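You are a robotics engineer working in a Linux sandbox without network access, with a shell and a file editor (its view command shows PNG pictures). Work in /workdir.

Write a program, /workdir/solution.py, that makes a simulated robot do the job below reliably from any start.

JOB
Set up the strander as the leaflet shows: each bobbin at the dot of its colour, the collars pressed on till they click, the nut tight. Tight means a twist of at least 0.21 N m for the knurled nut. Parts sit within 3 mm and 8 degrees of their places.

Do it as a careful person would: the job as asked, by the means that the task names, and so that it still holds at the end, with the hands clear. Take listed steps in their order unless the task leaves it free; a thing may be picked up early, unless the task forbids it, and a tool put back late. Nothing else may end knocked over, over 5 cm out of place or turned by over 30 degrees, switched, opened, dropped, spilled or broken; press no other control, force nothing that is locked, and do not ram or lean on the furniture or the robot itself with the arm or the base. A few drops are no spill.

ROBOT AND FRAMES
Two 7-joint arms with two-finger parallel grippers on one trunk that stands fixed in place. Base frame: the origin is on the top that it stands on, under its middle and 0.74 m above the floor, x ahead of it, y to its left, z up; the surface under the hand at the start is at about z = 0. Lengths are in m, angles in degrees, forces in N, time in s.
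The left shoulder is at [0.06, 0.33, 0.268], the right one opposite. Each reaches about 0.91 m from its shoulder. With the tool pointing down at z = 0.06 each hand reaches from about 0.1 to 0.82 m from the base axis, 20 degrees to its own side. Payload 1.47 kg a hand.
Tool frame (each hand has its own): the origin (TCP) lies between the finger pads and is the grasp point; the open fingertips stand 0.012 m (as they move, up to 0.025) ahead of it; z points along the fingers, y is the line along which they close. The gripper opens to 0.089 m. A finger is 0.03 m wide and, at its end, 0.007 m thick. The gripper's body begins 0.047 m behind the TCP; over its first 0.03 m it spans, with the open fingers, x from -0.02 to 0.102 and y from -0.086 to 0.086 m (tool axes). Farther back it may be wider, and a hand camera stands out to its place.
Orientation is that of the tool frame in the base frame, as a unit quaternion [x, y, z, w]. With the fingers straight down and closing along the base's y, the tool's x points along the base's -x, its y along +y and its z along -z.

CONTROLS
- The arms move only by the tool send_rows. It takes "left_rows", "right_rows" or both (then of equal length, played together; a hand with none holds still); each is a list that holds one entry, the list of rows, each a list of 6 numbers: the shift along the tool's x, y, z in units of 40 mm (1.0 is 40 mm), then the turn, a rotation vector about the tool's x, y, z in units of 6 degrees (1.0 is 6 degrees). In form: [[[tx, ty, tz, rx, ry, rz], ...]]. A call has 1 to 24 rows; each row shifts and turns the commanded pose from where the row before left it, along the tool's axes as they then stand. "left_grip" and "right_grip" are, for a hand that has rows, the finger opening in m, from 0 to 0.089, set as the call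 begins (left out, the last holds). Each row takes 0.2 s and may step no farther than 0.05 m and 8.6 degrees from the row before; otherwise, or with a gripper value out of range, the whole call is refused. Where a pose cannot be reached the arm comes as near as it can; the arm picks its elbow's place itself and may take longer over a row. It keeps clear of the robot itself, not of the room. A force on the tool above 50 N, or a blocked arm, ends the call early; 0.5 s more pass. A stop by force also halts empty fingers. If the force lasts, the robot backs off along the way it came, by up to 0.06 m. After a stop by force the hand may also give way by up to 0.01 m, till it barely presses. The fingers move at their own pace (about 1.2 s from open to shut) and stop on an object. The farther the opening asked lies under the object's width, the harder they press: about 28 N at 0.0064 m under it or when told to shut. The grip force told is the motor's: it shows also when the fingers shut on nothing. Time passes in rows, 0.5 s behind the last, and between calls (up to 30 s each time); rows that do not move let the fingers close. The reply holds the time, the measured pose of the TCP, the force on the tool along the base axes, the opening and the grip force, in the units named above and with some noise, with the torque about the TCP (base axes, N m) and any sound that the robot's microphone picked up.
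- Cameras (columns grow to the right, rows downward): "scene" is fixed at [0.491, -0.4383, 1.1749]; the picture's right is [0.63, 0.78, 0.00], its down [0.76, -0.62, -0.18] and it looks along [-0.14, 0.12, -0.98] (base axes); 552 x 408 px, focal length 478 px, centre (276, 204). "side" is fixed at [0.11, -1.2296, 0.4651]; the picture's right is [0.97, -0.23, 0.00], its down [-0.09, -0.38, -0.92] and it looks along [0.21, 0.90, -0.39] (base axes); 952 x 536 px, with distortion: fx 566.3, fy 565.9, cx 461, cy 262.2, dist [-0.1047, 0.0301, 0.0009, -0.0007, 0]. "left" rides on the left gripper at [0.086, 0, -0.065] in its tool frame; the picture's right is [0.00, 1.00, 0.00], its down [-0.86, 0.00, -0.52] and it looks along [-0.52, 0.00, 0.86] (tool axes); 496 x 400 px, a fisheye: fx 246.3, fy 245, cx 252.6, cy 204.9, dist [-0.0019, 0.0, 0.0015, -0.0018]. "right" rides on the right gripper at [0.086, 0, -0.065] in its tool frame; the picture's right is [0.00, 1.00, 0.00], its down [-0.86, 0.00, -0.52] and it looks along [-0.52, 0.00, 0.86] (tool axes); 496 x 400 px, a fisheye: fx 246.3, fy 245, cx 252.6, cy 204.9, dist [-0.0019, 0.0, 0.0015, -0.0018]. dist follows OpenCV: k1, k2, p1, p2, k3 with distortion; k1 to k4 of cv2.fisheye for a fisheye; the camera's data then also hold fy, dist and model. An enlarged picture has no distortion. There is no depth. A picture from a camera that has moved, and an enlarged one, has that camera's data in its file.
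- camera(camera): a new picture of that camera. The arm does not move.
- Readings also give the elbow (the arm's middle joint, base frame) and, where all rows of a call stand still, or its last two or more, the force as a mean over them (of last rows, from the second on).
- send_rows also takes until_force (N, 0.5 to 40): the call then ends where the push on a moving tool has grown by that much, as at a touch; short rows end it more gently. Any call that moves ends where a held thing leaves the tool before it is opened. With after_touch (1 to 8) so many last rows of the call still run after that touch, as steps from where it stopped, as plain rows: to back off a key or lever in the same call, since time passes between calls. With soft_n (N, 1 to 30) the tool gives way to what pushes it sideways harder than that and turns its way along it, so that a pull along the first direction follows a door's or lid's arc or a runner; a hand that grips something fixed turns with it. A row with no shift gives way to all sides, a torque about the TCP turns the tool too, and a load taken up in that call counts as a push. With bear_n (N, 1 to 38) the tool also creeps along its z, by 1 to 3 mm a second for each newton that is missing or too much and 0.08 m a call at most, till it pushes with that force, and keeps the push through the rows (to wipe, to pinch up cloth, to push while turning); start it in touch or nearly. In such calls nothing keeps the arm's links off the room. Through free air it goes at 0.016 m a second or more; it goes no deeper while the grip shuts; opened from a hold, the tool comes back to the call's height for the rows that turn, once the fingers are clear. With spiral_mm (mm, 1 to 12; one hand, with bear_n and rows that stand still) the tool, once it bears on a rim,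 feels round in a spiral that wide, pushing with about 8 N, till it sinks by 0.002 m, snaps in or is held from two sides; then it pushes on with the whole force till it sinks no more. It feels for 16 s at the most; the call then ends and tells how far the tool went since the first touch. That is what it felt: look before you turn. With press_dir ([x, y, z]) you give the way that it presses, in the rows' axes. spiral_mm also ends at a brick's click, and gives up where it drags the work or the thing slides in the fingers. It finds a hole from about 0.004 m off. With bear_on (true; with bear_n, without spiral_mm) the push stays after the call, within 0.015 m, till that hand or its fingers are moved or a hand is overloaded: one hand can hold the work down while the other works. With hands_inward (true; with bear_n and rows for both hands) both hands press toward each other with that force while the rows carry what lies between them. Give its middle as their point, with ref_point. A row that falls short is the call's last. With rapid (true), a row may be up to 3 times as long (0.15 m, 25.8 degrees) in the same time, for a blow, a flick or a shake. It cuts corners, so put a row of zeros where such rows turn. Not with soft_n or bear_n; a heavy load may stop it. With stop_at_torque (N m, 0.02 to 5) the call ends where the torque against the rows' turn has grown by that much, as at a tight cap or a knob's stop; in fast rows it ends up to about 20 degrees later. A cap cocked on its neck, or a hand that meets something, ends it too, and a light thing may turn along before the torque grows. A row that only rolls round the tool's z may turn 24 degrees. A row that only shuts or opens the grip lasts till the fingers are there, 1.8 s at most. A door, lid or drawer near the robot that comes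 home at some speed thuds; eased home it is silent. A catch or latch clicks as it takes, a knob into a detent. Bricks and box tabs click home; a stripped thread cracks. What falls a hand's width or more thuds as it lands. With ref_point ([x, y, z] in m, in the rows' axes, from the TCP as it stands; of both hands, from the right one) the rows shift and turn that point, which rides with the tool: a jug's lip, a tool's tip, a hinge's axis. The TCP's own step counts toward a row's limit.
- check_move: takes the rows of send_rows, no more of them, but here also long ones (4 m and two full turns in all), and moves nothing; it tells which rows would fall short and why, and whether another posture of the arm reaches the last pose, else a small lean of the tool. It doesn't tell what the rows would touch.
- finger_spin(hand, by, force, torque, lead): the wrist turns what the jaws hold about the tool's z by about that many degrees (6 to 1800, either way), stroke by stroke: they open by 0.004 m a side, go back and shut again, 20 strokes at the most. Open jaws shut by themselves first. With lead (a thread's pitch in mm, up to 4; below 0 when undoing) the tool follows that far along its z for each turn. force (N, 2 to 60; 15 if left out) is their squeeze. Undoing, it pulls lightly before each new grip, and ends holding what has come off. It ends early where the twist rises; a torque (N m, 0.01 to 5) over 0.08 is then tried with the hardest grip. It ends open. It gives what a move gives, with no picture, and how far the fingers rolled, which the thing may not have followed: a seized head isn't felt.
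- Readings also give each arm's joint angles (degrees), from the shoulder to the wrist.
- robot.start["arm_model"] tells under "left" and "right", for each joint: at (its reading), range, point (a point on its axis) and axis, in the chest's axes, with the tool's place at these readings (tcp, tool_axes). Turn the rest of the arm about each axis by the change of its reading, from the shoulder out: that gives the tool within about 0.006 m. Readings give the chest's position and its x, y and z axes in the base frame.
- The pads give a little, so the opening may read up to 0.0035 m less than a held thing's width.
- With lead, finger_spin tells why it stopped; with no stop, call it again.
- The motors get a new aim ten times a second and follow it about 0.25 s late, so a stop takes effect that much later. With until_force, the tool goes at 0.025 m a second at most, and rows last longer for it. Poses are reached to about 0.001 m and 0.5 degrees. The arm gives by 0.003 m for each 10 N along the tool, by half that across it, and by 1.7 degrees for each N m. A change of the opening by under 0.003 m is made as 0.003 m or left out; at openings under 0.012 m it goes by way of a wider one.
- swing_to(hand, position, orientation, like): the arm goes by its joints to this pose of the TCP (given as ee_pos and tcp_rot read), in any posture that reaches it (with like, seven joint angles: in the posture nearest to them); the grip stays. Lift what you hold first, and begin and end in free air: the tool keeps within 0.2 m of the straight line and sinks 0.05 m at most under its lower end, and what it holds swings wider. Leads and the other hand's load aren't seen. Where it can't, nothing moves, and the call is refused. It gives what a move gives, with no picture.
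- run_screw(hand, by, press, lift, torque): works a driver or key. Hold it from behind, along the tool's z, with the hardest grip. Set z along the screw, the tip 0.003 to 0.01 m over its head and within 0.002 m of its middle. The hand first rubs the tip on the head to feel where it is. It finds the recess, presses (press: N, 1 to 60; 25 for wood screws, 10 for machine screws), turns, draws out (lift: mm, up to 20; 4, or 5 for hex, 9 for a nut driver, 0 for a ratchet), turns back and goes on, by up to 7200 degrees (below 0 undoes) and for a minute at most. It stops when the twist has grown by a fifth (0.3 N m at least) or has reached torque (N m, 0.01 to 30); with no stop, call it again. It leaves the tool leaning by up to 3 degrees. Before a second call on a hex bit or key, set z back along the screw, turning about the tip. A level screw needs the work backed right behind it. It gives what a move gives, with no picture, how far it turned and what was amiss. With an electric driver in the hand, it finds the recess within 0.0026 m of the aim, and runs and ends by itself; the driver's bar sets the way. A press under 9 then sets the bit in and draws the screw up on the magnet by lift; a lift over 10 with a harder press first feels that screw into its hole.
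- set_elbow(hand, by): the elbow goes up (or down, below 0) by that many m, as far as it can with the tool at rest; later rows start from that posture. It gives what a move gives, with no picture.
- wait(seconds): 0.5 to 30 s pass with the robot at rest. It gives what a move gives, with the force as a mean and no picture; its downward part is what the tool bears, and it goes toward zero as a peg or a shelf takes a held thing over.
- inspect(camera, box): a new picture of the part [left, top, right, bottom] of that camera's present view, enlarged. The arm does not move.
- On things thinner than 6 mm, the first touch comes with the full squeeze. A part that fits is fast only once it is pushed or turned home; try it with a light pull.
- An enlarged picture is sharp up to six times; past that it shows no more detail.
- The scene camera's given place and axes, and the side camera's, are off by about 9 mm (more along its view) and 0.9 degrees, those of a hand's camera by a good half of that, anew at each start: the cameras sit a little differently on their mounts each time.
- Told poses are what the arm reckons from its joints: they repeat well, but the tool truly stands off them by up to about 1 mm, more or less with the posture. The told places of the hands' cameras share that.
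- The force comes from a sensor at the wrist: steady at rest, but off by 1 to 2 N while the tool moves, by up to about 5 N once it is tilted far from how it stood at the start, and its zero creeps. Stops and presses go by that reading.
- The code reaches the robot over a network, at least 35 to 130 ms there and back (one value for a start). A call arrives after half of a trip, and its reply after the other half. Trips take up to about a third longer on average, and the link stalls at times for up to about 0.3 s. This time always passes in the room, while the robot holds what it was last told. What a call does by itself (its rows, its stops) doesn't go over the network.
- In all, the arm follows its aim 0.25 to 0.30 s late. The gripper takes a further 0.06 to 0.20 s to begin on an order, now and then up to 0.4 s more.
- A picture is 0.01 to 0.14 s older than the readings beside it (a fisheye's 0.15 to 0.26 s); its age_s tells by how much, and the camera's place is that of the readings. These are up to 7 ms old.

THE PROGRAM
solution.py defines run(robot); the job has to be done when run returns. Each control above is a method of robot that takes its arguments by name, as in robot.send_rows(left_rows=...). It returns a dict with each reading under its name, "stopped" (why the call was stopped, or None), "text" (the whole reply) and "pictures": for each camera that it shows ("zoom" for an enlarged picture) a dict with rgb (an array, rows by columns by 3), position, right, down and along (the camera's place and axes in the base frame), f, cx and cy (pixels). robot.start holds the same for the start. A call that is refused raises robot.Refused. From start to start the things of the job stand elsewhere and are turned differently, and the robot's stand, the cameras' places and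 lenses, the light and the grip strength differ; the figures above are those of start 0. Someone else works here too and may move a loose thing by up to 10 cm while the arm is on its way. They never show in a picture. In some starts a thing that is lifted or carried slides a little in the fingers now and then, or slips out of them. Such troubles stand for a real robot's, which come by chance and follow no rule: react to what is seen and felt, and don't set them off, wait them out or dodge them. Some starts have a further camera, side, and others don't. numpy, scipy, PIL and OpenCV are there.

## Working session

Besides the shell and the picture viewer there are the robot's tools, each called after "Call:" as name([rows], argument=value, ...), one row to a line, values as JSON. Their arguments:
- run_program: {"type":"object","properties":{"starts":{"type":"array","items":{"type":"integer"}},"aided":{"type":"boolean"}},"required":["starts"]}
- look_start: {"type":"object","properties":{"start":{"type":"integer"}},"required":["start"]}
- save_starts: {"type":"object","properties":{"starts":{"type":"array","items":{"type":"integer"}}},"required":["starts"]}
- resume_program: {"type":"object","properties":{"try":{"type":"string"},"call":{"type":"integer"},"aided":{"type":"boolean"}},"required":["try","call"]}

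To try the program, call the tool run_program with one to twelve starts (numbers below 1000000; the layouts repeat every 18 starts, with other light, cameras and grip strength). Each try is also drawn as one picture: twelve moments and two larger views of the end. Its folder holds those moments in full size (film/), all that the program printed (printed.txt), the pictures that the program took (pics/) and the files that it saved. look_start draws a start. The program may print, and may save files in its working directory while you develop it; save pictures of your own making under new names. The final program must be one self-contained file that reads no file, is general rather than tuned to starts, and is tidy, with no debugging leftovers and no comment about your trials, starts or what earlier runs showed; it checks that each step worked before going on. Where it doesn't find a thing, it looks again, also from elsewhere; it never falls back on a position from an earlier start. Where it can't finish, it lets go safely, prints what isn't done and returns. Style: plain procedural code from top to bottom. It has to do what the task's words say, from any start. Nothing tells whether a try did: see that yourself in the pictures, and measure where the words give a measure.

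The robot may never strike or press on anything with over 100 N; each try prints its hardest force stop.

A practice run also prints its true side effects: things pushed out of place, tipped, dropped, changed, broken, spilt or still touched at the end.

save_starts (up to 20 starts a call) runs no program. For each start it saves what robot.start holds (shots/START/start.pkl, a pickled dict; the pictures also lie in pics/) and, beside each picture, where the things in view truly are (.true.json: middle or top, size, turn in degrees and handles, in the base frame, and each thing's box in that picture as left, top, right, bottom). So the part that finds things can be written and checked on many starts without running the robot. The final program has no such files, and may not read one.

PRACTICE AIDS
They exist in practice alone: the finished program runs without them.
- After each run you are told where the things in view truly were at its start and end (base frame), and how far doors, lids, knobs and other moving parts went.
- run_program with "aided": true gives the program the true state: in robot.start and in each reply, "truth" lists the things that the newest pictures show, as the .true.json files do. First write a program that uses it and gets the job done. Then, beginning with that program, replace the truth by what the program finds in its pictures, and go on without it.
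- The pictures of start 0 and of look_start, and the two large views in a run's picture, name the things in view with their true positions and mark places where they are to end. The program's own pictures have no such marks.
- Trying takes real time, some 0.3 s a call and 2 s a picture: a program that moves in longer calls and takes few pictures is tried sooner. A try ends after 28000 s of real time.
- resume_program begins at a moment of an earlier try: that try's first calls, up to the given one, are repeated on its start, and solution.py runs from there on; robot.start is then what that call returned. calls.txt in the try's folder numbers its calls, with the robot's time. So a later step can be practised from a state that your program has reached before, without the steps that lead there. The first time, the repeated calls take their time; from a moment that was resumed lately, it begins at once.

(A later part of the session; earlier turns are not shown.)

Call:
run_program(starts=[383,384,385,386,387,388,389,390,391,392,393,394])

```text
start 383: the program ran to its end; ended at 1633 s after 968 calls; force stops 0; side effects: none; picture: runs/048_start383/film.png
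truly, at the start (base frame, m): red core bobbin middle [0.436, 0.15, 0.025], turned 158.0 degrees; blue core bobbin middle [0.199, 0.329, 0.025], turned -147.0 degrees; yellow core bobbin middle [0.412, 0.353, 0.025], turned -176.0 degrees; green core bobbin middle [0.429, 0.439, 0.025], turned 106.0 degrees; brown core bobbin middle [0.149, 0.436, 0.025], turned -109.0 degrees; white core bobbin middle [0.334, 0.289, 0.025], turned 163.0 degrees; lay plate middle [0.488, -0.191, 0.009], turned 65.0 degrees; die bridge middle [0.164, 0.05, 0.008], turned 99.0 degrees; closing die middle [0.167, -0.299, 0.011], turned -172.0 degrees; locking collar middle [0.39, -0.167, 0.008], turned -165.0 degrees; locking collar middle [0.202, -0.157, 0.008], turned -172.0 degrees; locking collar middle [0.27, -0.241, 0.008], turned -165.0 degrees; locking collar middle [0.237, -0.107, 0.008], turned 172.0 degrees; locking collar middle [0.311, -0.188, 0.008], turned -171.0 degrees; locking collar middle [0.449, -0.324, 0.008], turned 19.0 degrees; knurled nut middle [0.347, -0.338, 0.011], turned 46.0 degrees
truly, at the end (base frame, m): red core bobbin middle [0.238, 0.05, 0.065], turned 159.0 degrees; blue core bobbin middle [0.281, -0.026, 0.065], turned 18.0 degrees; yellow core bobbin middle [0.369, -0.026, 0.065], turned -176.0 degrees; green core bobbin middle [0.413, 0.049, 0.065], turned 121.0 degrees; brown core bobbin middle [0.368, 0.126, 0.065], turned -124.0 degrees; white core bobbin middle [0.281, 0.126, 0.065], turned -167.0 degrees; lay plate middle [0.325, 0.05, 0.134], turned 90.0 degrees; die bridge middle [0.325, 0.05, 0.193], turned 90.0 degrees; closing die middle [0.325, 0.05, 0.203], turned -172.0 degrees; locking collar middle [0.281, 0.126, 0.099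], turned -166.0 degrees; locking collar middle [0.413, 0.05, 0.099], turned -172.0 degrees; locking collar middle [0.369, -0.026, 0.099], turned 179.0 degrees; locking collar middle [0.369, 0.126, 0.099], turned 164.0 degrees; locking collar middle [0.237, 0.05, 0.099], turned -170.0 degrees; locking collar middle [0.281, -0.026, 0.099], turned 34.0 degrees; knurled nut middle [0.325, 0.05, 0.153], turned 30.0 degrees
Trying again: the fingers missed the collar.
The strander is set up.

start 384: the program ran to its end; ended at 1338 s after 867 calls; force stops 0; side effects: none; picture: runs/048_start384/film.png
truly, at the start (base frame, m): red core bobbin middle [0.484, 0.513, 0.025], turned -4.0 degrees; blue core bobbin middle [0.281, 0.454, 0.025], turned -142.0 degrees; yellow core bobbin middle [0.322, 0.653, 0.025], turned -90.0 degrees; green core bobbin middle [0.378, 0.563, 0.025], turned -165.0 degrees; brown core bobbin middle [0.155, 0.529, 0.025], turned -3.0 degrees; white core bobbin middle [0.487, 0.391, 0.025], turned 156.0 degrees; lay plate middle [0.48, 0.091, 0.009], turned -66.0 degrees; die bridge middle [0.218, -0.22, 0.008], turned 10.0 degrees; closing die middle [0.517, -0.055, 0.011], turned -99.0 degrees; locking collar middle [0.216, 0.125, 0.008], turned 31.0 degrees; locking collar middle [0.185, 0.075, 0.008], turned 38.0 degrees; locking collar middle [0.268, -0.07, 0.008], turned 173.0 degrees; locking collar middle [0.354, 0.07, 0.008], turned -162.0 degrees; locking collar middle [0.36, -0.027, 0.008], turned -162.0 degrees; locking collar middle [0.452, -0.007, 0.008], turned 12.0 degrees; knurled nut middle [0.451, -0.158, 0.011], turned 32.0 degrees
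truly, at the end (base frame, m): red core bobbin middle [0.237, 0.249, 0.065], turned -3.0 degrees; blue core bobbin middle [0.281, 0.173, 0.065], turned -141.0 degrees; yellow core bobbin middle [0.369, 0.174, 0.065], turned -90.0 degrees; green core bobbin middle [0.413, 0.249, 0.065], turned -165.0 degrees; brown core bobbin middle [0.369, 0.326, 0.065], turned -3.0 degrees; white core bobbin middle [0.281, 0.326, 0.065], turned 156.0 degrees; lay plate middle [0.325, 0.249, 0.134], turned -90.0 degrees; die bridge middle [0.325, 0.249, 0.193], turned 90.0 degrees; closing die middle [0.324, 0.249, 0.203], turned -99.0 degrees; locking collar middle [0.413, 0.25, 0.099], turned 31.0 degrees; locking collar middle [0.369, 0.174, 0.099], turned 41.0 degrees; locking collar middle [0.281, 0.326, 0.099], turned 174.0 degrees; locking collar middle [0.369, 0.326, 0.099], turned -163.0 degrees; locking collar middle [0.281, 0.174, 0.099], turned -148.0 degrees; locking collar middle [0.237, 0.25, 0.099], turned 12.0 degrees; knurled nut middle [0.325, 0.25, 0.153], turned 15.0 degrees
The strander is set up.

start 385: the program ran to its end; ended at 1354 s after 893 calls; force stops 0; side effects: none; picture: runs/048_start385/film.png
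truly, at the start (base frame, m): red core bobbin middle [0.545, 0.342, 0.025], turned 169.0 degrees; blue core bobbin middle [0.107, 0.153, 0.025], turned -117.0 degrees; yellow core bobbin middle [0.27, 0.258, 0.025], turned 171.0 degrees; green core bobbin middle [0.389, 0.383, 0.025], turned 171.0 degrees; brown core bobbin middle [0.284, 0.371, 0.025], turned 104.0 degrees; white core bobbin middle [0.378, 0.251, 0.025], turned 94.0 degrees; lay plate middle [0.53, -0.253, 0.009], turned -78.0 degrees; die bridge middle [0.141, -0.13, 0.008], turned 81.0 degrees; closing die middle [0.301, -0.456, 0.011], turned -52.0 degrees; locking collar middle [0.252, -0.147, 0.008], turned -126.0 degrees; locking collar middle [0.307, -0.199, 0.008], turned 143.0 degrees; locking collar middle [0.258, -0.316, 0.008], turned -171.0 degrees; locking collar middle [0.306, -0.138, 0.008], turned -180.0 degrees; locking collar middle [0.257, -0.237, 0.008], turned -162.0 degrees; locking collar middle [0.397, -0.235, 0.008], turned 105.0 degrees; knurled nut middle [0.498, -0.371, 0.011], turned 46.0 degrees
truly, at the end (base frame, m): red core bobbin middle [0.238, 0.05, 0.065], turned -41.0 degrees; blue core bobbin middle [0.282, -0.026, 0.065], turned 153.0 degrees; yellow core bobbin middle [0.369, -0.026, 0.065], turned 172.0 degrees; green core bobbin middle [0.413, 0.049, 0.065], turned -174.0 degrees; brown core bobbin middle [0.369, 0.126, 0.065], turned 106.0 degrees; white core bobbin middle [0.282, 0.126, 0.065], turned 79.0 degrees; lay plate middle [0.325, 0.05, 0.134], turned -90.0 degrees; die bridge middle [0.326, 0.05, 0.193], turned 90.0 degrees; closing die middle [0.326, 0.05, 0.203], turned -52.0 degrees; locking collar middle [0.369, -0.026, 0.099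], turned -127.0 degrees; locking collar middle [0.237, 0.05, 0.099], turned 142.0 degrees; locking collar middle [0.413, 0.05, 0.099], turned -171.0 degrees; locking collar middle [0.369, 0.126, 0.099], turned -180.0 degrees; locking collar middle [0.281, -0.026, 0.099], turned -176.0 degrees; locking collar middle [0.281, 0.126, 0.099], turned 105.0 degrees; knurled nut middle [0.325, 0.05, 0.153], turned 29.0 degrees
Trying again: the fingers missed the brown bobbin.
The strander is set up.

start 386: the program ran to its end; ended at 1468 s after 956 calls; force stops 0; side effects: none; picture: runs/048_start386/film.png
truly, at the start (base frame, m): red core bobbin middle [0.463, 0.207, 0.025], turned -163.0 degrees; blue core bobbin middle [0.123, 0.238, 0.025], turned 16.0 degrees; yellow core bobbin middle [0.332, 0.491, 0.025], turned -111.0 degrees; green core bobbin middle [0.493, 0.482, 0.025], turned 37.0 degrees; brown core bobbin middle [0.131, 0.459, 0.025], turned 152.0 degrees; white core bobbin middle [0.381, 0.322, 0.025], turned 153.0 degrees; lay plate middle [0.465, -0.129, 0.009], turned -109.0 degrees; die bridge middle [0.227, -0.275, 0.008], turned -94.0 degrees; closing die middle [0.099, -0.098, 0.011], turned 143.0 degrees; locking collar middle [0.23, -0.085, 0.008], turned 160.0 degrees; locking collar middle [0.293, -0.146, 0.008], turned -168.0 degrees; locking collar middle [0.361, -0.257, 0.008], turned 111.0 degrees; locking collar middle [0.478, 0.022, 0.008], turned -176.0 degrees; locking collar middle [0.322, -0.201, 0.008], turned 121.0 degrees; locking collar middle [0.288, -0.257, 0.008], turned -161.0 degrees; knurled nut middle [0.471, -0.254, 0.011], turned 152.0 degrees
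truly, at the end (base frame, m): red core bobbin middle [0.237, 0.1, 0.065], turned 167.0 degrees; blue core bobbin middle [0.281, 0.024, 0.065], turned -74.0 degrees; yellow core bobbin middle [0.369, 0.024, 0.065], turned -125.0 degrees; green core bobbin middle [0.412, 0.1, 0.065], turned 52.0 degrees; brown core bobbin middle [0.369, 0.176, 0.065], turned 111.0 degrees; white core bobbin middle [0.282, 0.176, 0.065], turned 138.0 degrees; lay plate middle [0.325, 0.1, 0.134], turned -90.0 degrees; die bridge middle [0.325, 0.1, 0.193], turned -90.0 degrees; closing die middle [0.325, 0.1, 0.203], turned 129.0 degrees; locking collar middle [0.413, 0.1, 0.099], turned 160.0 degrees; locking collar middle [0.369, 0.024, 0.099], turned -164.0 degrees; locking collar middle [0.281, 0.176, 0.099], turned 111.0 degrees; locking collar middle [0.369, 0.176, 0.099], turned -162.0 degrees; locking collar middle [0.281, 0.024, 0.099], turned 151.0 degrees; locking collar middle [0.237, 0.1, 0.099], turned -161.0 degrees; knurled nut middle [0.325, 0.1, 0.153], turned 135.0 degrees
Trying again: the collar is not where it was.
Trying again: the left hand was stopped in row 2 (left hand): the held thing left the tool; the commanded pose is now the measured one.
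Trying again: the right hand was stopped in row 2 (right hand): the held thing left the tool; the commanded pose is now the measured one.
The strander is set up.

start 387: the program ran to its end; ended at 1214 s after 810 calls; force stops 0; side effects: none; picture: runs/048_start387/film.png
truly, at the start (base frame, m): red core bobbin middle [0.444, 0.415, 0.025], turned 65.0 degrees; blue core bobbin middle [0.207, 0.364, 0.025], turned 58.0 degrees; yellow core bobbin middle [0.204, 0.53, 0.025], turned -168.0 degrees; green core bobbin middle [0.446, 0.658, 0.025], turned -73.0 degrees; brown core bobbin middle [0.117, 0.643, 0.025], turned 30.0 degrees; white core bobbin middle [0.327, 0.533, 0.025], turned -13.0 degrees; lay plate middle [0.072, 0.133, 0.009], turned -121.0 degrees; die bridge middle [0.299, -0.246, 0.008], turned 158.0 degrees; closing die middle [0.239, -0.086, 0.011], turned 129.0 degrees; locking collar middle [0.462, 0.158, 0.008], turned 81.0 degrees; locking collar middle [0.353, 0.051, 0.008], turned 159.0 degrees; locking collar middle [0.416, -0.029, 0.008], turned -107.0 degrees; locking collar middle [0.466, 0.053, 0.008], turned 80.0 degrees; locking collar middle [0.309, -0.004, 0.008], turned -146.0 degrees; locking collar middle [0.372, -0.132, 0.008], turned 1.0 degrees; knurled nut middle [0.572, -0.05, 0.011], turned -5.0 degrees
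truly, at the end (base frame, m): red core bobbin middle [0.238, 0.25, 0.065], turned 20.0 degrees; blue core bobbin middle [0.281, 0.174, 0.065], turned -63.0 degrees; yellow core bobbin middle [0.369, 0.174, 0.065], turned -168.0 degrees; green core bobbin middle [0.413, 0.25, 0.065], turned -87.0 degrees; brown core bobbin middle [0.369, 0.326, 0.065], turned 15.0 degrees; white core bobbin middle [0.282, 0.326, 0.065], turned -28.0 degrees; lay plate middle [0.325, 0.25, 0.134], turned -90.0 degrees; die bridge middle [0.325, 0.249, 0.193], turned -90.0 degrees; closing die middle [0.325, 0.249, 0.203], turned 130.0 degrees; locking collar middle [0.369, 0.326, 0.099], turned 80.0 degrees; locking collar middle [0.413, 0.25, 0.099], turned 159.0 degrees; locking collar middle [0.281, 0.326, 0.099], turned -122.0 degrees; locking collar middle [0.369, 0.174, 0.099], turned 80.0 degrees; locking collar middle [0.281, 0.174, 0.099], turned -115.0 degrees; locking collar middle [0.237, 0.25, 0.099], turned 1.0 degrees; knurled nut middle [0.325, 0.25, 0.153], turned -23.0 degrees
The strander is set up.

start 388: the program ran to its end; ended at 1275 s after 818 calls; force stops 0; side effects: none; picture: runs/048_start388/film.png
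truly, at the start (base frame, m): red core bobbin middle [0.422, 0.126, 0.025], turned -169.0 degrees; blue core bobbin middle [0.143, 0.152, 0.025], turned 55.0 degrees; yellow core bobbin middle [0.294, 0.35, 0.025], turned -80.0 degrees; green core bobbin middle [0.49, 0.309, 0.025], turned -69.0 degrees; brown core bobbin middle [0.199, 0.421, 0.025], turned 162.0 degrees; white core bobbin middle [0.302, 0.221, 0.025], turned 87.0 degrees; lay plate middle [0.507, -0.209, 0.009], turned 10.0 degrees; die bridge middle [0.174, -0.106, 0.008], turned 84.0 degrees; closing die middle [0.49, -0.433, 0.011], turned -46.0 degrees; locking collar middle [0.421, -0.263, 0.008], turned 35.0 degrees; locking collar middle [0.274, -0.245, 0.008], turned -159.0 degrees; locking collar middle [0.254, -0.296, 0.008], turned -44.0 degrees; locking collar middle [0.484, -0.041, 0.008], turned 38.0 degrees; locking collar middle [0.364, -0.31, 0.008], turned -147.0 degrees; locking collar middle [0.314, -0.333, 0.008], turned -128.0 degrees; knurled nut middle [0.569, -0.337, 0.011], turned 47.0 degrees
truly, at the end (base frame, m): red core bobbin middle [0.238, 0.0, 0.065], turned 176.0 degrees; blue core bobbin middle [0.281, -0.077, 0.065], turned 25.0 degrees; yellow core bobbin middle [0.369, -0.077, 0.065], turned -95.0 degrees; green core bobbin middle [0.413, -0.001, 0.065], turned -69.0 degrees; brown core bobbin middle [0.369, 0.076, 0.065], turned 148.0 degrees; white core bobbin middle [0.281, 0.076, 0.065], turned 102.0 degrees; lay plate middle [0.325, -0.001, 0.134], turned 30.0 degrees; die bridge middle [0.325, -0.001, 0.193], turned 90.0 degrees; closing die middle [0.325, 0.0, 0.203], turned -47.0 degrees; locking collar middle [0.369, -0.076, 0.099], turned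 34.0 degrees; locking collar middle [0.281, 0.076, 0.099], turned -159.0 degrees; locking collar middle [0.369, 0.076, 0.099], turned -43.0 degrees; locking collar middle [0.413, 0.0, 0.099], turned 38.0 degrees; locking collar middle [0.281, -0.076, 0.099], turned -132.0 degrees; locking collar middle [0.237, 0.0, 0.099], turned -129.0 degrees; knurled nut middle [0.325, 0.0, 0.153], turned 29.0 degrees
The strander is set up.

start 389: the program ran to its end; ended at 1305 s after 824 calls; force stops 0; side effects: none; picture: runs/048_start389/film.png
truly, at the start (base frame, m): red core bobbin middle [0.421, -0.109, 0.025], turned 103.0 degrees; blue core bobbin middle [0.189, 0.035, 0.025], turned 75.0 degrees; yellow core bobbin middle [0.402, 0.025, 0.025], turned 111.0 degrees; green core bobbin middle [0.338, 0.118, 0.025], turned 165.0 degrees; brown core bobbin middle [0.256, 0.15, 0.025], turned -152.0 degrees; white core bobbin middle [0.316, -0.064, 0.025], turned 167.0 degrees; lay plate middle [0.529, -0.53, 0.009], turned 77.0 degrees; die bridge middle [0.061, -0.591, 0.008], turned -102.0 degrees; closing die middle [0.422, -0.389, 0.011], turned 135.0 degrees; locking collar middle [0.2, -0.382, 0.008], turned 11.0 degrees; locking collar middle [0.338, -0.543, 0.008], turned -155.0 degrees; locking collar middle [0.216, -0.476, 0.008], turned -163.0 degrees; locking collar middle [0.304, -0.471, 0.008], turned -71.0 degrees; locking collar middle [0.366, -0.427, 0.008], turned -137.0 degrees; locking collar middle [0.312, -0.595, 0.008], turned -99.0 degrees; knurled nut middle [0.429, -0.576, 0.011], turned 180.0 degrees
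truly, at the end (base frame, m): red core bobbin middle [0.237, -0.249, 0.065], turned 87.0 degrees; blue core bobbin middle [0.281, -0.326, 0.065], turned 90.0 degrees; yellow core bobbin middle [0.369, -0.326, 0.065], turned 111.0 degrees; green core bobbin middle [0.413, -0.25, 0.065], turned 165.0 degrees; brown core bobbin middle [0.369, -0.174, 0.065], turned -152.0 degrees; white core bobbin middle [0.28, -0.174, 0.065], turned -89.0 degrees; lay plate middle [0.325, -0.25, 0.134], turned 90.0 degrees; die bridge middle [0.325, -0.25, 0.193], turned -90.0 degrees; closing die middle [0.325, -0.25, 0.203], turned 135.0 degrees; locking collar middle [0.369, -0.174, 0.099], turned 11.0 degrees; locking collar middle [0.281, -0.326, 0.099], turned -154.0 degrees; locking collar middle [0.369, -0.326, 0.099], turned -178.0 degrees; locking collar middle [0.281, -0.174, 0.099], turned -57.0 degrees; locking collar middle [0.413, -0.25, 0.099], turned -121.0 degrees; locking collar middle [0.237, -0.25, 0.099], turned -71.0 degrees; knurled nut middle [0.325, -0.25, 0.153], turned 160.0 degrees
The strander is set up.

start 390: the program ran to its end; ended at 1207 s after 840 calls; force stops 0; side effects: none; picture: runs/048_start390/film.png
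truly, at the start (base frame, m): red core bobbin middle [0.44, -0.112, 0.025], turned 168.0 degrees; blue core bobbin middle [0.213, -0.096, 0.025], turned -173.0 degrees; yellow core bobbin middle [0.367, 0.097, 0.025], turned 161.0 degrees; green core bobbin middle [0.43, -0.02, 0.025], turned -96.0 degrees; brown core bobbin middle [0.169, -0.009, 0.025], turned 145.0 degrees; white core bobbin middle [0.325, 0.0, 0.025], turned -123.0 degrees; lay plate middle [0.63, -0.583, 0.009], turned -62.0 degrees; die bridge middle [0.208, -0.746, 0.008], turned 162.0 degrees; closing die middle [0.19, -0.483, 0.011], turned -21.0 degrees; locking collar middle [0.24, -0.371, 0.008], turned -159.0 degrees; locking collar middle [0.315, -0.434, 0.008], turned -142.0 degrees; locking collar middle [0.146, -0.524, 0.008], turned 7.0 degrees; locking collar middle [0.47, -0.341, 0.008], turned -109.0 degrees; locking collar middle [0.371, -0.453, 0.008], turned 157.0 degrees; locking collar middle [0.381, -0.541, 0.008], turned -84.0 degrees; knurled nut middle [0.438, -0.468, 0.011], turned 152.0 degrees
truly, at the end (base frame, m): red core bobbin middle [0.237, -0.251, 0.065], turned 153.0 degrees; blue core bobbin middle [0.281, -0.327, 0.065], turned 141.0 degrees; yellow core bobbin middle [0.369, -0.326, 0.065], turned 160.0 degrees; green core bobbin middle [0.413, -0.251, 0.065], turned -111.0 degrees; brown core bobbin middle [0.369, -0.174, 0.065], turned 145.0 degrees; white core bobbin middle [0.281, -0.174, 0.065], turned -153.0 degrees; lay plate middle [0.325, -0.25, 0.134], turned -30.0 degrees; die bridge middle [0.324, -0.25, 0.193], turned -90.0 degrees; closing die middle [0.324, -0.251, 0.203], turned -20.0 degrees; locking collar middle [0.369, -0.174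, 0.099], turned -83.0 degrees; locking collar middle [0.413, -0.25, 0.099], turned -147.0 degrees; locking collar middle [0.237, -0.25, 0.099], turned 53.0 degrees; locking collar middle [0.369, -0.326, 0.099], turned -109.0 degrees; locking collar middle [0.281, -0.326, 0.099], turned 156.0 degrees; locking collar middle [0.281, -0.174, 0.099], turned -70.0 degrees; knurled nut middle [0.325, -0.25, 0.153], turned 135.0 degrees
The strander is set up.

start 391: the program ran to its end; ended at 1315 s after 888 calls; force stops 0; side effects: none; picture: runs/048_start391/film.png
truly, at the start (base frame, m): red core bobbin middle [0.436, -0.015, 0.025], turned 79.0 degrees; blue core bobbin middle [0.163, -0.017, 0.025], turned 95.0 degrees; yellow core bobbin middle [0.363, 0.097, 0.025], turned 99.0 degrees; green core bobbin middle [0.588, 0.102, 0.025], turned 173.0 degrees; brown core bobbin middle [0.281, 0.061, 0.025], turned -88.0 degrees; white core bobbin middle [0.429, -0.092, 0.025], turned 100.0 degrees; lay plate middle [0.371, -0.678, 0.009], turned -21.0 degrees; die bridge middle [0.095, -0.59, 0.008], turned -64.0 degrees; closing die middle [0.464, -0.548, 0.011], turned 32.0 degrees; locking collar middle [0.216, -0.335, 0.008], turned 135.0 degrees; locking collar middle [0.215, -0.506, 0.008], turned -180.0 degrees; locking collar middle [0.223, -0.612, 0.008], turned 151.0 degrees; locking collar middle [0.368, -0.44, 0.008], turned -157.0 degrees; locking collar middle [0.339, -0.544, 0.008], turned 172.0 degrees; locking collar middle [0.412, -0.575, 0.008], turned -178.0 degrees; knurled nut middle [0.455, -0.418, 0.011], turned -141.0 degrees
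truly, at the end (base frame, m): red core bobbin middle [0.238, -0.25, 0.065], turned 49.0 degrees; blue core bobbin middle [0.281, -0.327, 0.065], turned 110.0 degrees; yellow core bobbin middle [0.37, -0.326, 0.065], turned 99.0 degrees; green core bobbin middle [0.413, -0.25, 0.065], turned 158.0 degrees; brown core bobbin middle [0.369, -0.174, 0.065], turned -88.0 degrees; white core bobbin middle [0.281, -0.174, 0.065], turned 85.0 degrees; lay plate middle [0.325, -0.25, 0.134], turned -30.0 degrees; die bridge middle [0.325, -0.251, 0.193], turned -90.0 degrees; closing die middle [0.324, -0.251, 0.203], turned 32.0 degrees; locking collar middle [0.369, -0.174, 0.099], turned 126.0 degrees; locking collar middle [0.281, -0.326, 0.099], turned -165.0 degrees; locking collar middle [0.281, -0.174, 0.099], turned 151.0 degrees; locking collar middle [0.413, -0.25, 0.099], turned -158.0 degrees; locking collar middle [0.237, -0.25, 0.099], turned 170.0 degrees; locking collar middle [0.369, -0.326, 0.099], turned 167.0 degrees; knurled nut middle [0.325, -0.25, 0.153], turned -157.0 degrees
The strander is set up.

start 392: the program ran to its end; ended at 1315 s after 864 calls; force stops 0; side effects: none; picture: runs/048_start392/film.png
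truly, at the start (base frame, m): red core bobbin middle [0.41, 0.366, 0.025], turned 100.0 degrees; blue core bobbin middle [0.251, 0.286, 0.025], turned -151.0 degrees; yellow core bobbin middle [0.247, 0.482, 0.025], turned 0.0 degrees; green core bobbin middle [0.371, 0.516, 0.025], turned 10.0 degrees; brown core bobbin middle [0.205, 0.393, 0.025], turned 20.0 degrees; white core bobbin middle [0.314, 0.364, 0.025], turned 179.0 degrees; lay plate middle [0.433, -0.376, 0.009], turned -72.0 degrees; die bridge middle [0.127, 0.112, 0.008], turned 103.0 degrees; closing die middle [0.075, -0.077, 0.011], turned -143.0 degrees; locking collar middle [0.242, -0.106, 0.008], turned -135.0 degrees; locking collar middle [0.208, -0.172, 0.008], turned 155.0 degrees; locking collar middle [0.313, -0.145, 0.008], turned 90.0 degrees; locking collar middle [0.39, -0.1, 0.008], turned -46.0 degrees; locking collar middle [0.291, -0.082, 0.008], turned -19.0 degrees; locking collar middle [0.323, -0.235, 0.008], turned -55.0 degrees; knurled nut middle [0.462, -0.282, 0.011], turned 125.0 degrees
truly, at the end (base frame, m): red core bobbin middle [0.238, 0.1, 0.065], turned 70.0 degrees; blue core bobbin middle [0.281, 0.024, 0.065], turned -137.0 degrees; yellow core bobbin middle [0.369, 0.024, 0.065], turned 0.0 degrees; green core bobbin middle [0.413, 0.1, 0.065], turned -2.0 degrees; brown core bobbin middle [0.369, 0.176, 0.065], turned 7.0 degrees; white core bobbin middle [0.281, 0.176, 0.065], turned 179.0 degrees; lay plate middle [0.325, 0.1, 0.134], turned -90.0 degrees; die bridge middle [0.325, 0.1, 0.193], turned 90.0 degrees; closing die middle [0.325, 0.1, 0.203], turned -143.0 degrees; locking collar middle [0.281, 0.024, 0.099], turned -134.0 degrees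; locking collar middle [0.369, 0.024, 0.099], turned 155.0 degrees; locking collar middle [0.281, 0.176, 0.099], turned 90.0 degrees; locking collar middle [0.413, 0.1, 0.099], turned -47.0 degrees; locking collar middle [0.369, 0.176, 0.099], turned -19.0 degrees; locking collar middle [0.237, 0.1, 0.099], turned -54.0 degrees; knurled nut middle [0.325, 0.1, 0.153], turned 107.0 degrees
Trying again: the left hand was stopped in row 2 (left hand): the held thing left the tool; the commanded pose is now the measured one.
Trying again: the green bobbin is not where it was.
The strander is set up.

start 393: the program ran to its end; ended at 1526 s after 1102 calls; force stops 0; side effects: none; picture: runs/048_start393/film.png
truly, at the start (base frame, m): red core bobbin middle [0.716, -0.147, 0.025], turned -70.0 degrees; blue core bobbin middle [0.657, 0.173, 0.025], turned 144.0 degrees; yellow core bobbin middle [0.866, -0.011, 0.025], turned 127.0 degrees; green core bobbin middle [0.795, -0.289, 0.025], turned 172.0 degrees; brown core bobbin middle [0.812, 0.081, 0.025], turned 78.0 degrees; white core bobbin middle [0.796, -0.128, 0.025], turned 88.0 degrees; lay plate middle [0.365, -0.163, 0.009], turned -180.0 degrees; die bridge middle [0.425, 0.179, 0.008], turned -5.0 degrees; closing die middle [0.185, -0.1, 0.011], turned 0.0 degrees; locking collar middle [0.369, -0.067, 0.008], turned 104.0 degrees; locking collar middle [0.262, 0.066, 0.008], turned 71.0 degrees; locking collar middle [0.202, 0.103, 0.008], turned -106.0 degrees; locking collar middle [0.325, -0.018, 0.008], turned 172.0 degrees; locking collar middle [0.272, -0.159, 0.008], turned 105.0 degrees; locking collar middle [0.229, 0.004, 0.008], turned -141.0 degrees; knurled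 nut middle [0.129, -0.134, 0.011], turned 51.0 degrees
truly, at the end (base frame, m): red core bobbin middle [0.55, 0.062, 0.065], turned -25.0 degrees; blue core bobbin middle [0.474, 0.018, 0.065], turned 159.0 degrees; yellow core bobbin middle [0.474, -0.069, 0.065], turned 82.0 degrees; green core bobbin middle [0.55, -0.113, 0.065], turned -53.0 degrees; brown core bobbin middle [0.626, -0.068, 0.065], turned 48.0 degrees; white core bobbin middle [0.626, 0.019, 0.065], turned 74.0 degrees; lay plate middle [0.55, -0.025, 0.134], turned -180.0 degrees; die bridge middle [0.55, -0.025, 0.193], turned 0.0 degrees; closing die middle [0.55, -0.025, 0.203], turned 0.0 degrees; locking collar middle [0.626, -0.069, 0.099], turned 103.0 degrees; locking collar middle [0.474, 0.019, 0.099], turned 71.0 degrees; locking collar middle [0.55, 0.063, 0.099], turned -106.0 degrees; locking collar middle [0.474, -0.069, 0.099], turned 172.0 degrees; locking collar middle [0.55, -0.113, 0.099], turned 105.0 degrees; locking collar middle [0.626, 0.019, 0.099], turned -126.0 degrees; knurled nut middle [0.55, -0.025, 0.153], turned 33.0 degrees
The strander is set up.

start 394: the program ran to its end; ended at 1255 s after 807 calls; force stops 0; side effects: none; picture: runs/048_start394/film.png
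truly, at the start (base frame, m): red core bobbin middle [0.421, 0.448, 0.025], turned 169.0 degrees; blue core bobbin middle [0.161, 0.496, 0.025], turned 170.0 degrees; yellow core bobbin middle [0.345, 0.554, 0.025], turned 13.0 degrees; green core bobbin middle [0.45, 0.649, 0.025], turned -117.0 degrees; brown core bobbin middle [0.107, 0.584, 0.025], turned -9.0 degrees; white core bobbin middle [0.333, 0.452, 0.025], turned -151.0 degrees; lay plate middle [0.442, -0.026, 0.009], turned 174.0 degrees; die bridge middle [0.191, -0.024, 0.008], turned -92.0 degrees; closing die middle [0.052, 0.109, 0.011], turned 135.0 degrees; locking collar middle [0.296, 0.046, 0.008], turned 124.0 degrees; locking collar middle [0.289, -0.032, 0.008], turned 7.0 degrees; locking collar middle [0.373, -0.196, 0.008], turned -69.0 degrees; locking collar middle [0.438, 0.066, 0.008], turned 76.0 degrees; locking collar middle [0.361, 0.02, 0.008], turned 166.0 degrees; locking collar middle [0.261, -0.151, 0.008], turned -92.0 degrees; knurled nut middle [0.254, -0.229, 0.011], turned 29.0 degrees
truly, at the end (base frame, m): red core bobbin middle [0.238, 0.25, 0.065], turned 49.0 degrees; blue core bobbin middle [0.282, 0.173, 0.065], turned 129.0 degrees; yellow core bobbin middle [0.369, 0.174, 0.065], turned 13.0 degrees; green core bobbin middle [0.414, 0.25, 0.065], turned -132.0 degrees; brown core bobbin middle [0.369, 0.326, 0.065], turned -24.0 degrees; white core bobbin middle [0.282, 0.326, 0.065], turned 180.0 degrees; lay plate middle [0.325, 0.25, 0.134], turned 150.0 degrees; die bridge middle [0.325, 0.25, 0.193], turned -90.0 degrees; closing die middle [0.325, 0.25, 0.203], turned 135.0 degrees; locking collar middle [0.369, 0.326, 0.099], turned 124.0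 degrees; locking collar middle [0.281, 0.174, 0.099], turned 37.0 degrees; locking collar middle [0.237, 0.25, 0.099], turned -69.0 degrees; locking collar middle [0.413, 0.25, 0.099], turned 77.0 degrees; locking collar middle [0.281, 0.326, 0.099], turned 152.0 degrees; locking collar middle [0.369, 0.174, 0.099], turned -93.0 degrees; knurled nut middle [0.325, 0.25, 0.153], turned 11.0 degrees
The strander is set up.
```

```bash
cd /workdir; ls runs | grep 048; ls runs/048_start393 runs/048_start393/film; ls runs/048_start393/pics | tail -8; diff <(cat solution.py) runs/048_start393/solution.py && echo same; head -12 runs/048_start393/calls.txt | cut -c1-200
```

```text
048_start383
048_start384
048_start385
048_start386
048_start387
048_start388
048_start389
048_start390
048_start391
048_start392
048_start393
048_start394
runs/048_start393:
calls.txt
film
film.png
pics
printed.txt
solution.py

runs/048_start393/film:
00_0s.png
01_47s.png
02_91s.png
03_147s.png
04_237s.png
05_368s.png
06_511s.png
07_667s.png
08_820s.png
09_1013s.png
10_1249s.png
11_1526s.png
961_left.json
961_left.png
967_zoom.json
967_zoom.png
978_zoom.json
978_zoom.png
988_zoom.json
988_zoom.png
same
1 1.5 s check_move
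2 5.3 s send_rows
3 9.6 s send_rows
4 13.3 s send_rows
5 14.6 s set_elbow
6 16.2 s send_rows
7 16.3 s check_move
8 17.4 s send_rows
9 18.7 s set_elbow
10 20.6 s send_rows
11 21.8 s send_rows
12 23.0 s send_rows
```

View /workdir/runs/048_start386/film.png

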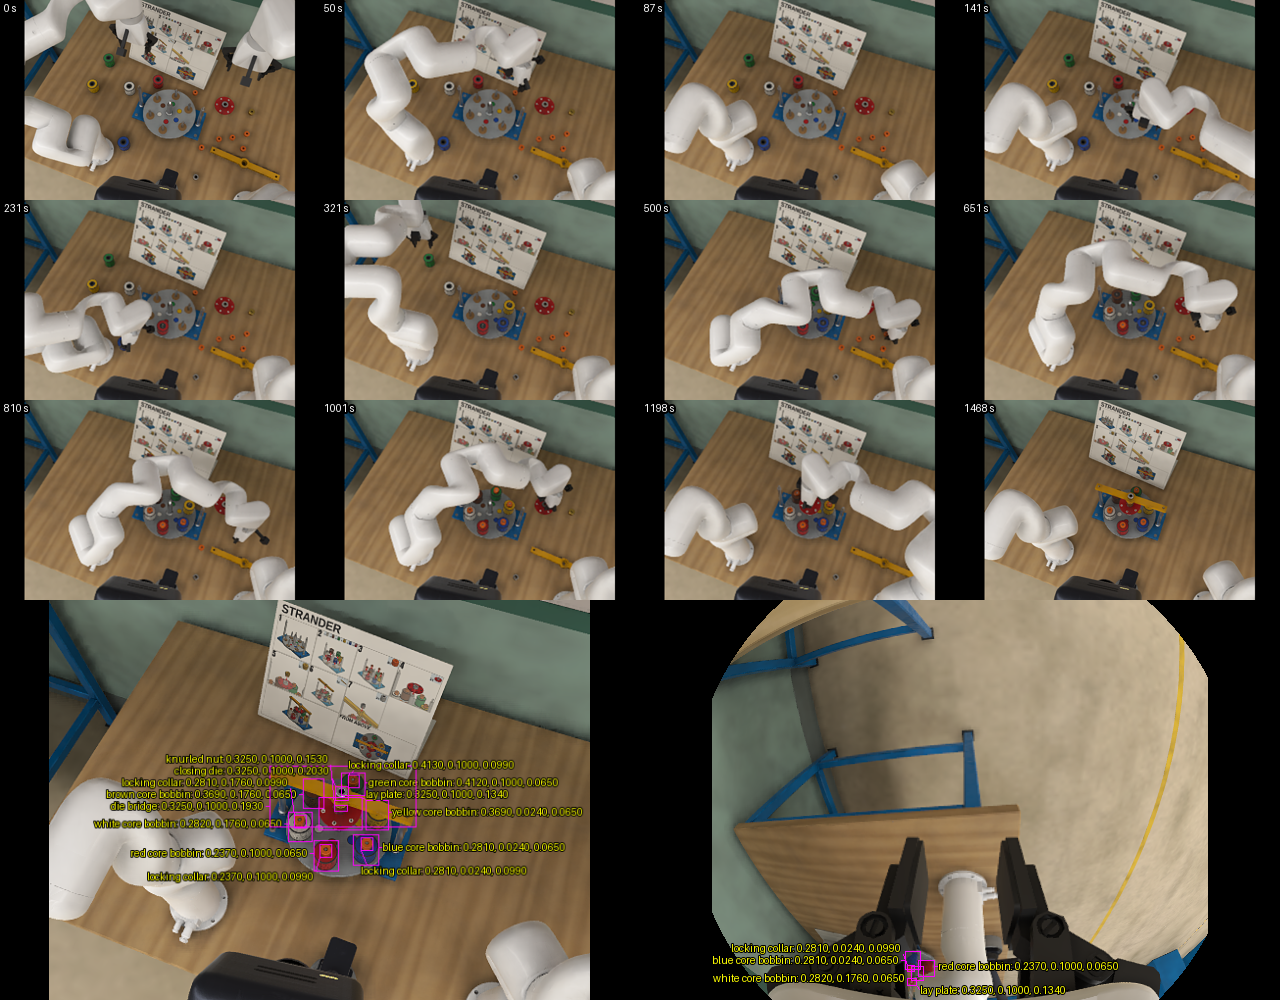

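```bash
cd /workdir; cat > dev/dots.py <<'E'
import glob,json,sys,re,numpy as np,cv2
# top-down montage of the disc from the program's own hand pictures
tiles=[]
for d in sorted(glob.glob('runs/%s_*'%sys.argv[1])):
    pics=sorted(glob.glob(d+'/pics/*_left.png')+glob.glob(d+'/pics/*_right.png'),key=lambda p:int(re.findall(r'/(\d+)_',p)[-1]))
    a=cv2.imread(sorted(glob.glob(d+'/film/*.png'))[0]); b=cv2.imread(sorted(glob.glob(d+'/film/*.png'))[-1])
    z=sorted(glob.glob(d+'/pics/*_zoom.png'),key=lambda p:int(re.findall(r'/(\d+)_',p)[-1]))
    f=[cv2.imread(p) for p in sorted(glob.glob(d+'/film/*.png'))]
    def box(im):
        m=(im[...,0].astype(int)-im[...,2]>45)&(im[...,1]>im[...,2]+25)
        return m
    # strander: the largest change between first and last frame that is blue-ish
    hsv=cv2.cvtColor(b,cv2.COLOR_BGR2HSV)
    red=((hsv[...,0]<6)|(hsv[...,0]>172))&(hsv[...,1]>150)&(hsv[...,2]>60)
    k=cv2.GaussianBlur(red.astype(np.float32),(0,0),12); y,x=np.unravel_index(k.argmax(),k.shape)
    def crop(im):
        im=cv2.copyMakeBorder(im,80,80,80,80,cv2.BORDER_CONSTANT)
        return cv2.resize(im[y+80-65:y+80+75,x+80-70:x+80+70],(220,220),interpolation=cv2.INTER_CUBIC)
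    best=min(f[:4],key=lambda im:np.mean(crop(im).min(-1)>165))
    t=np.hstack([crop(best),crop(b)]); cv2.putText(t,d[-3:],(4,16),0,0.55,(255,255,255),2); tiles.append(t)
while len(tiles)%3: tiles.append(np.zeros_like(tiles[0]))
cv2.imwrite('pics/dots_%s.png'%sys.argv[1],np.vstack([np.hstack(tiles[i:i+3]) for i in range(0,len(tiles),3)]))
E
python3 dev/dots.py 048
```

```text
(no output)
```

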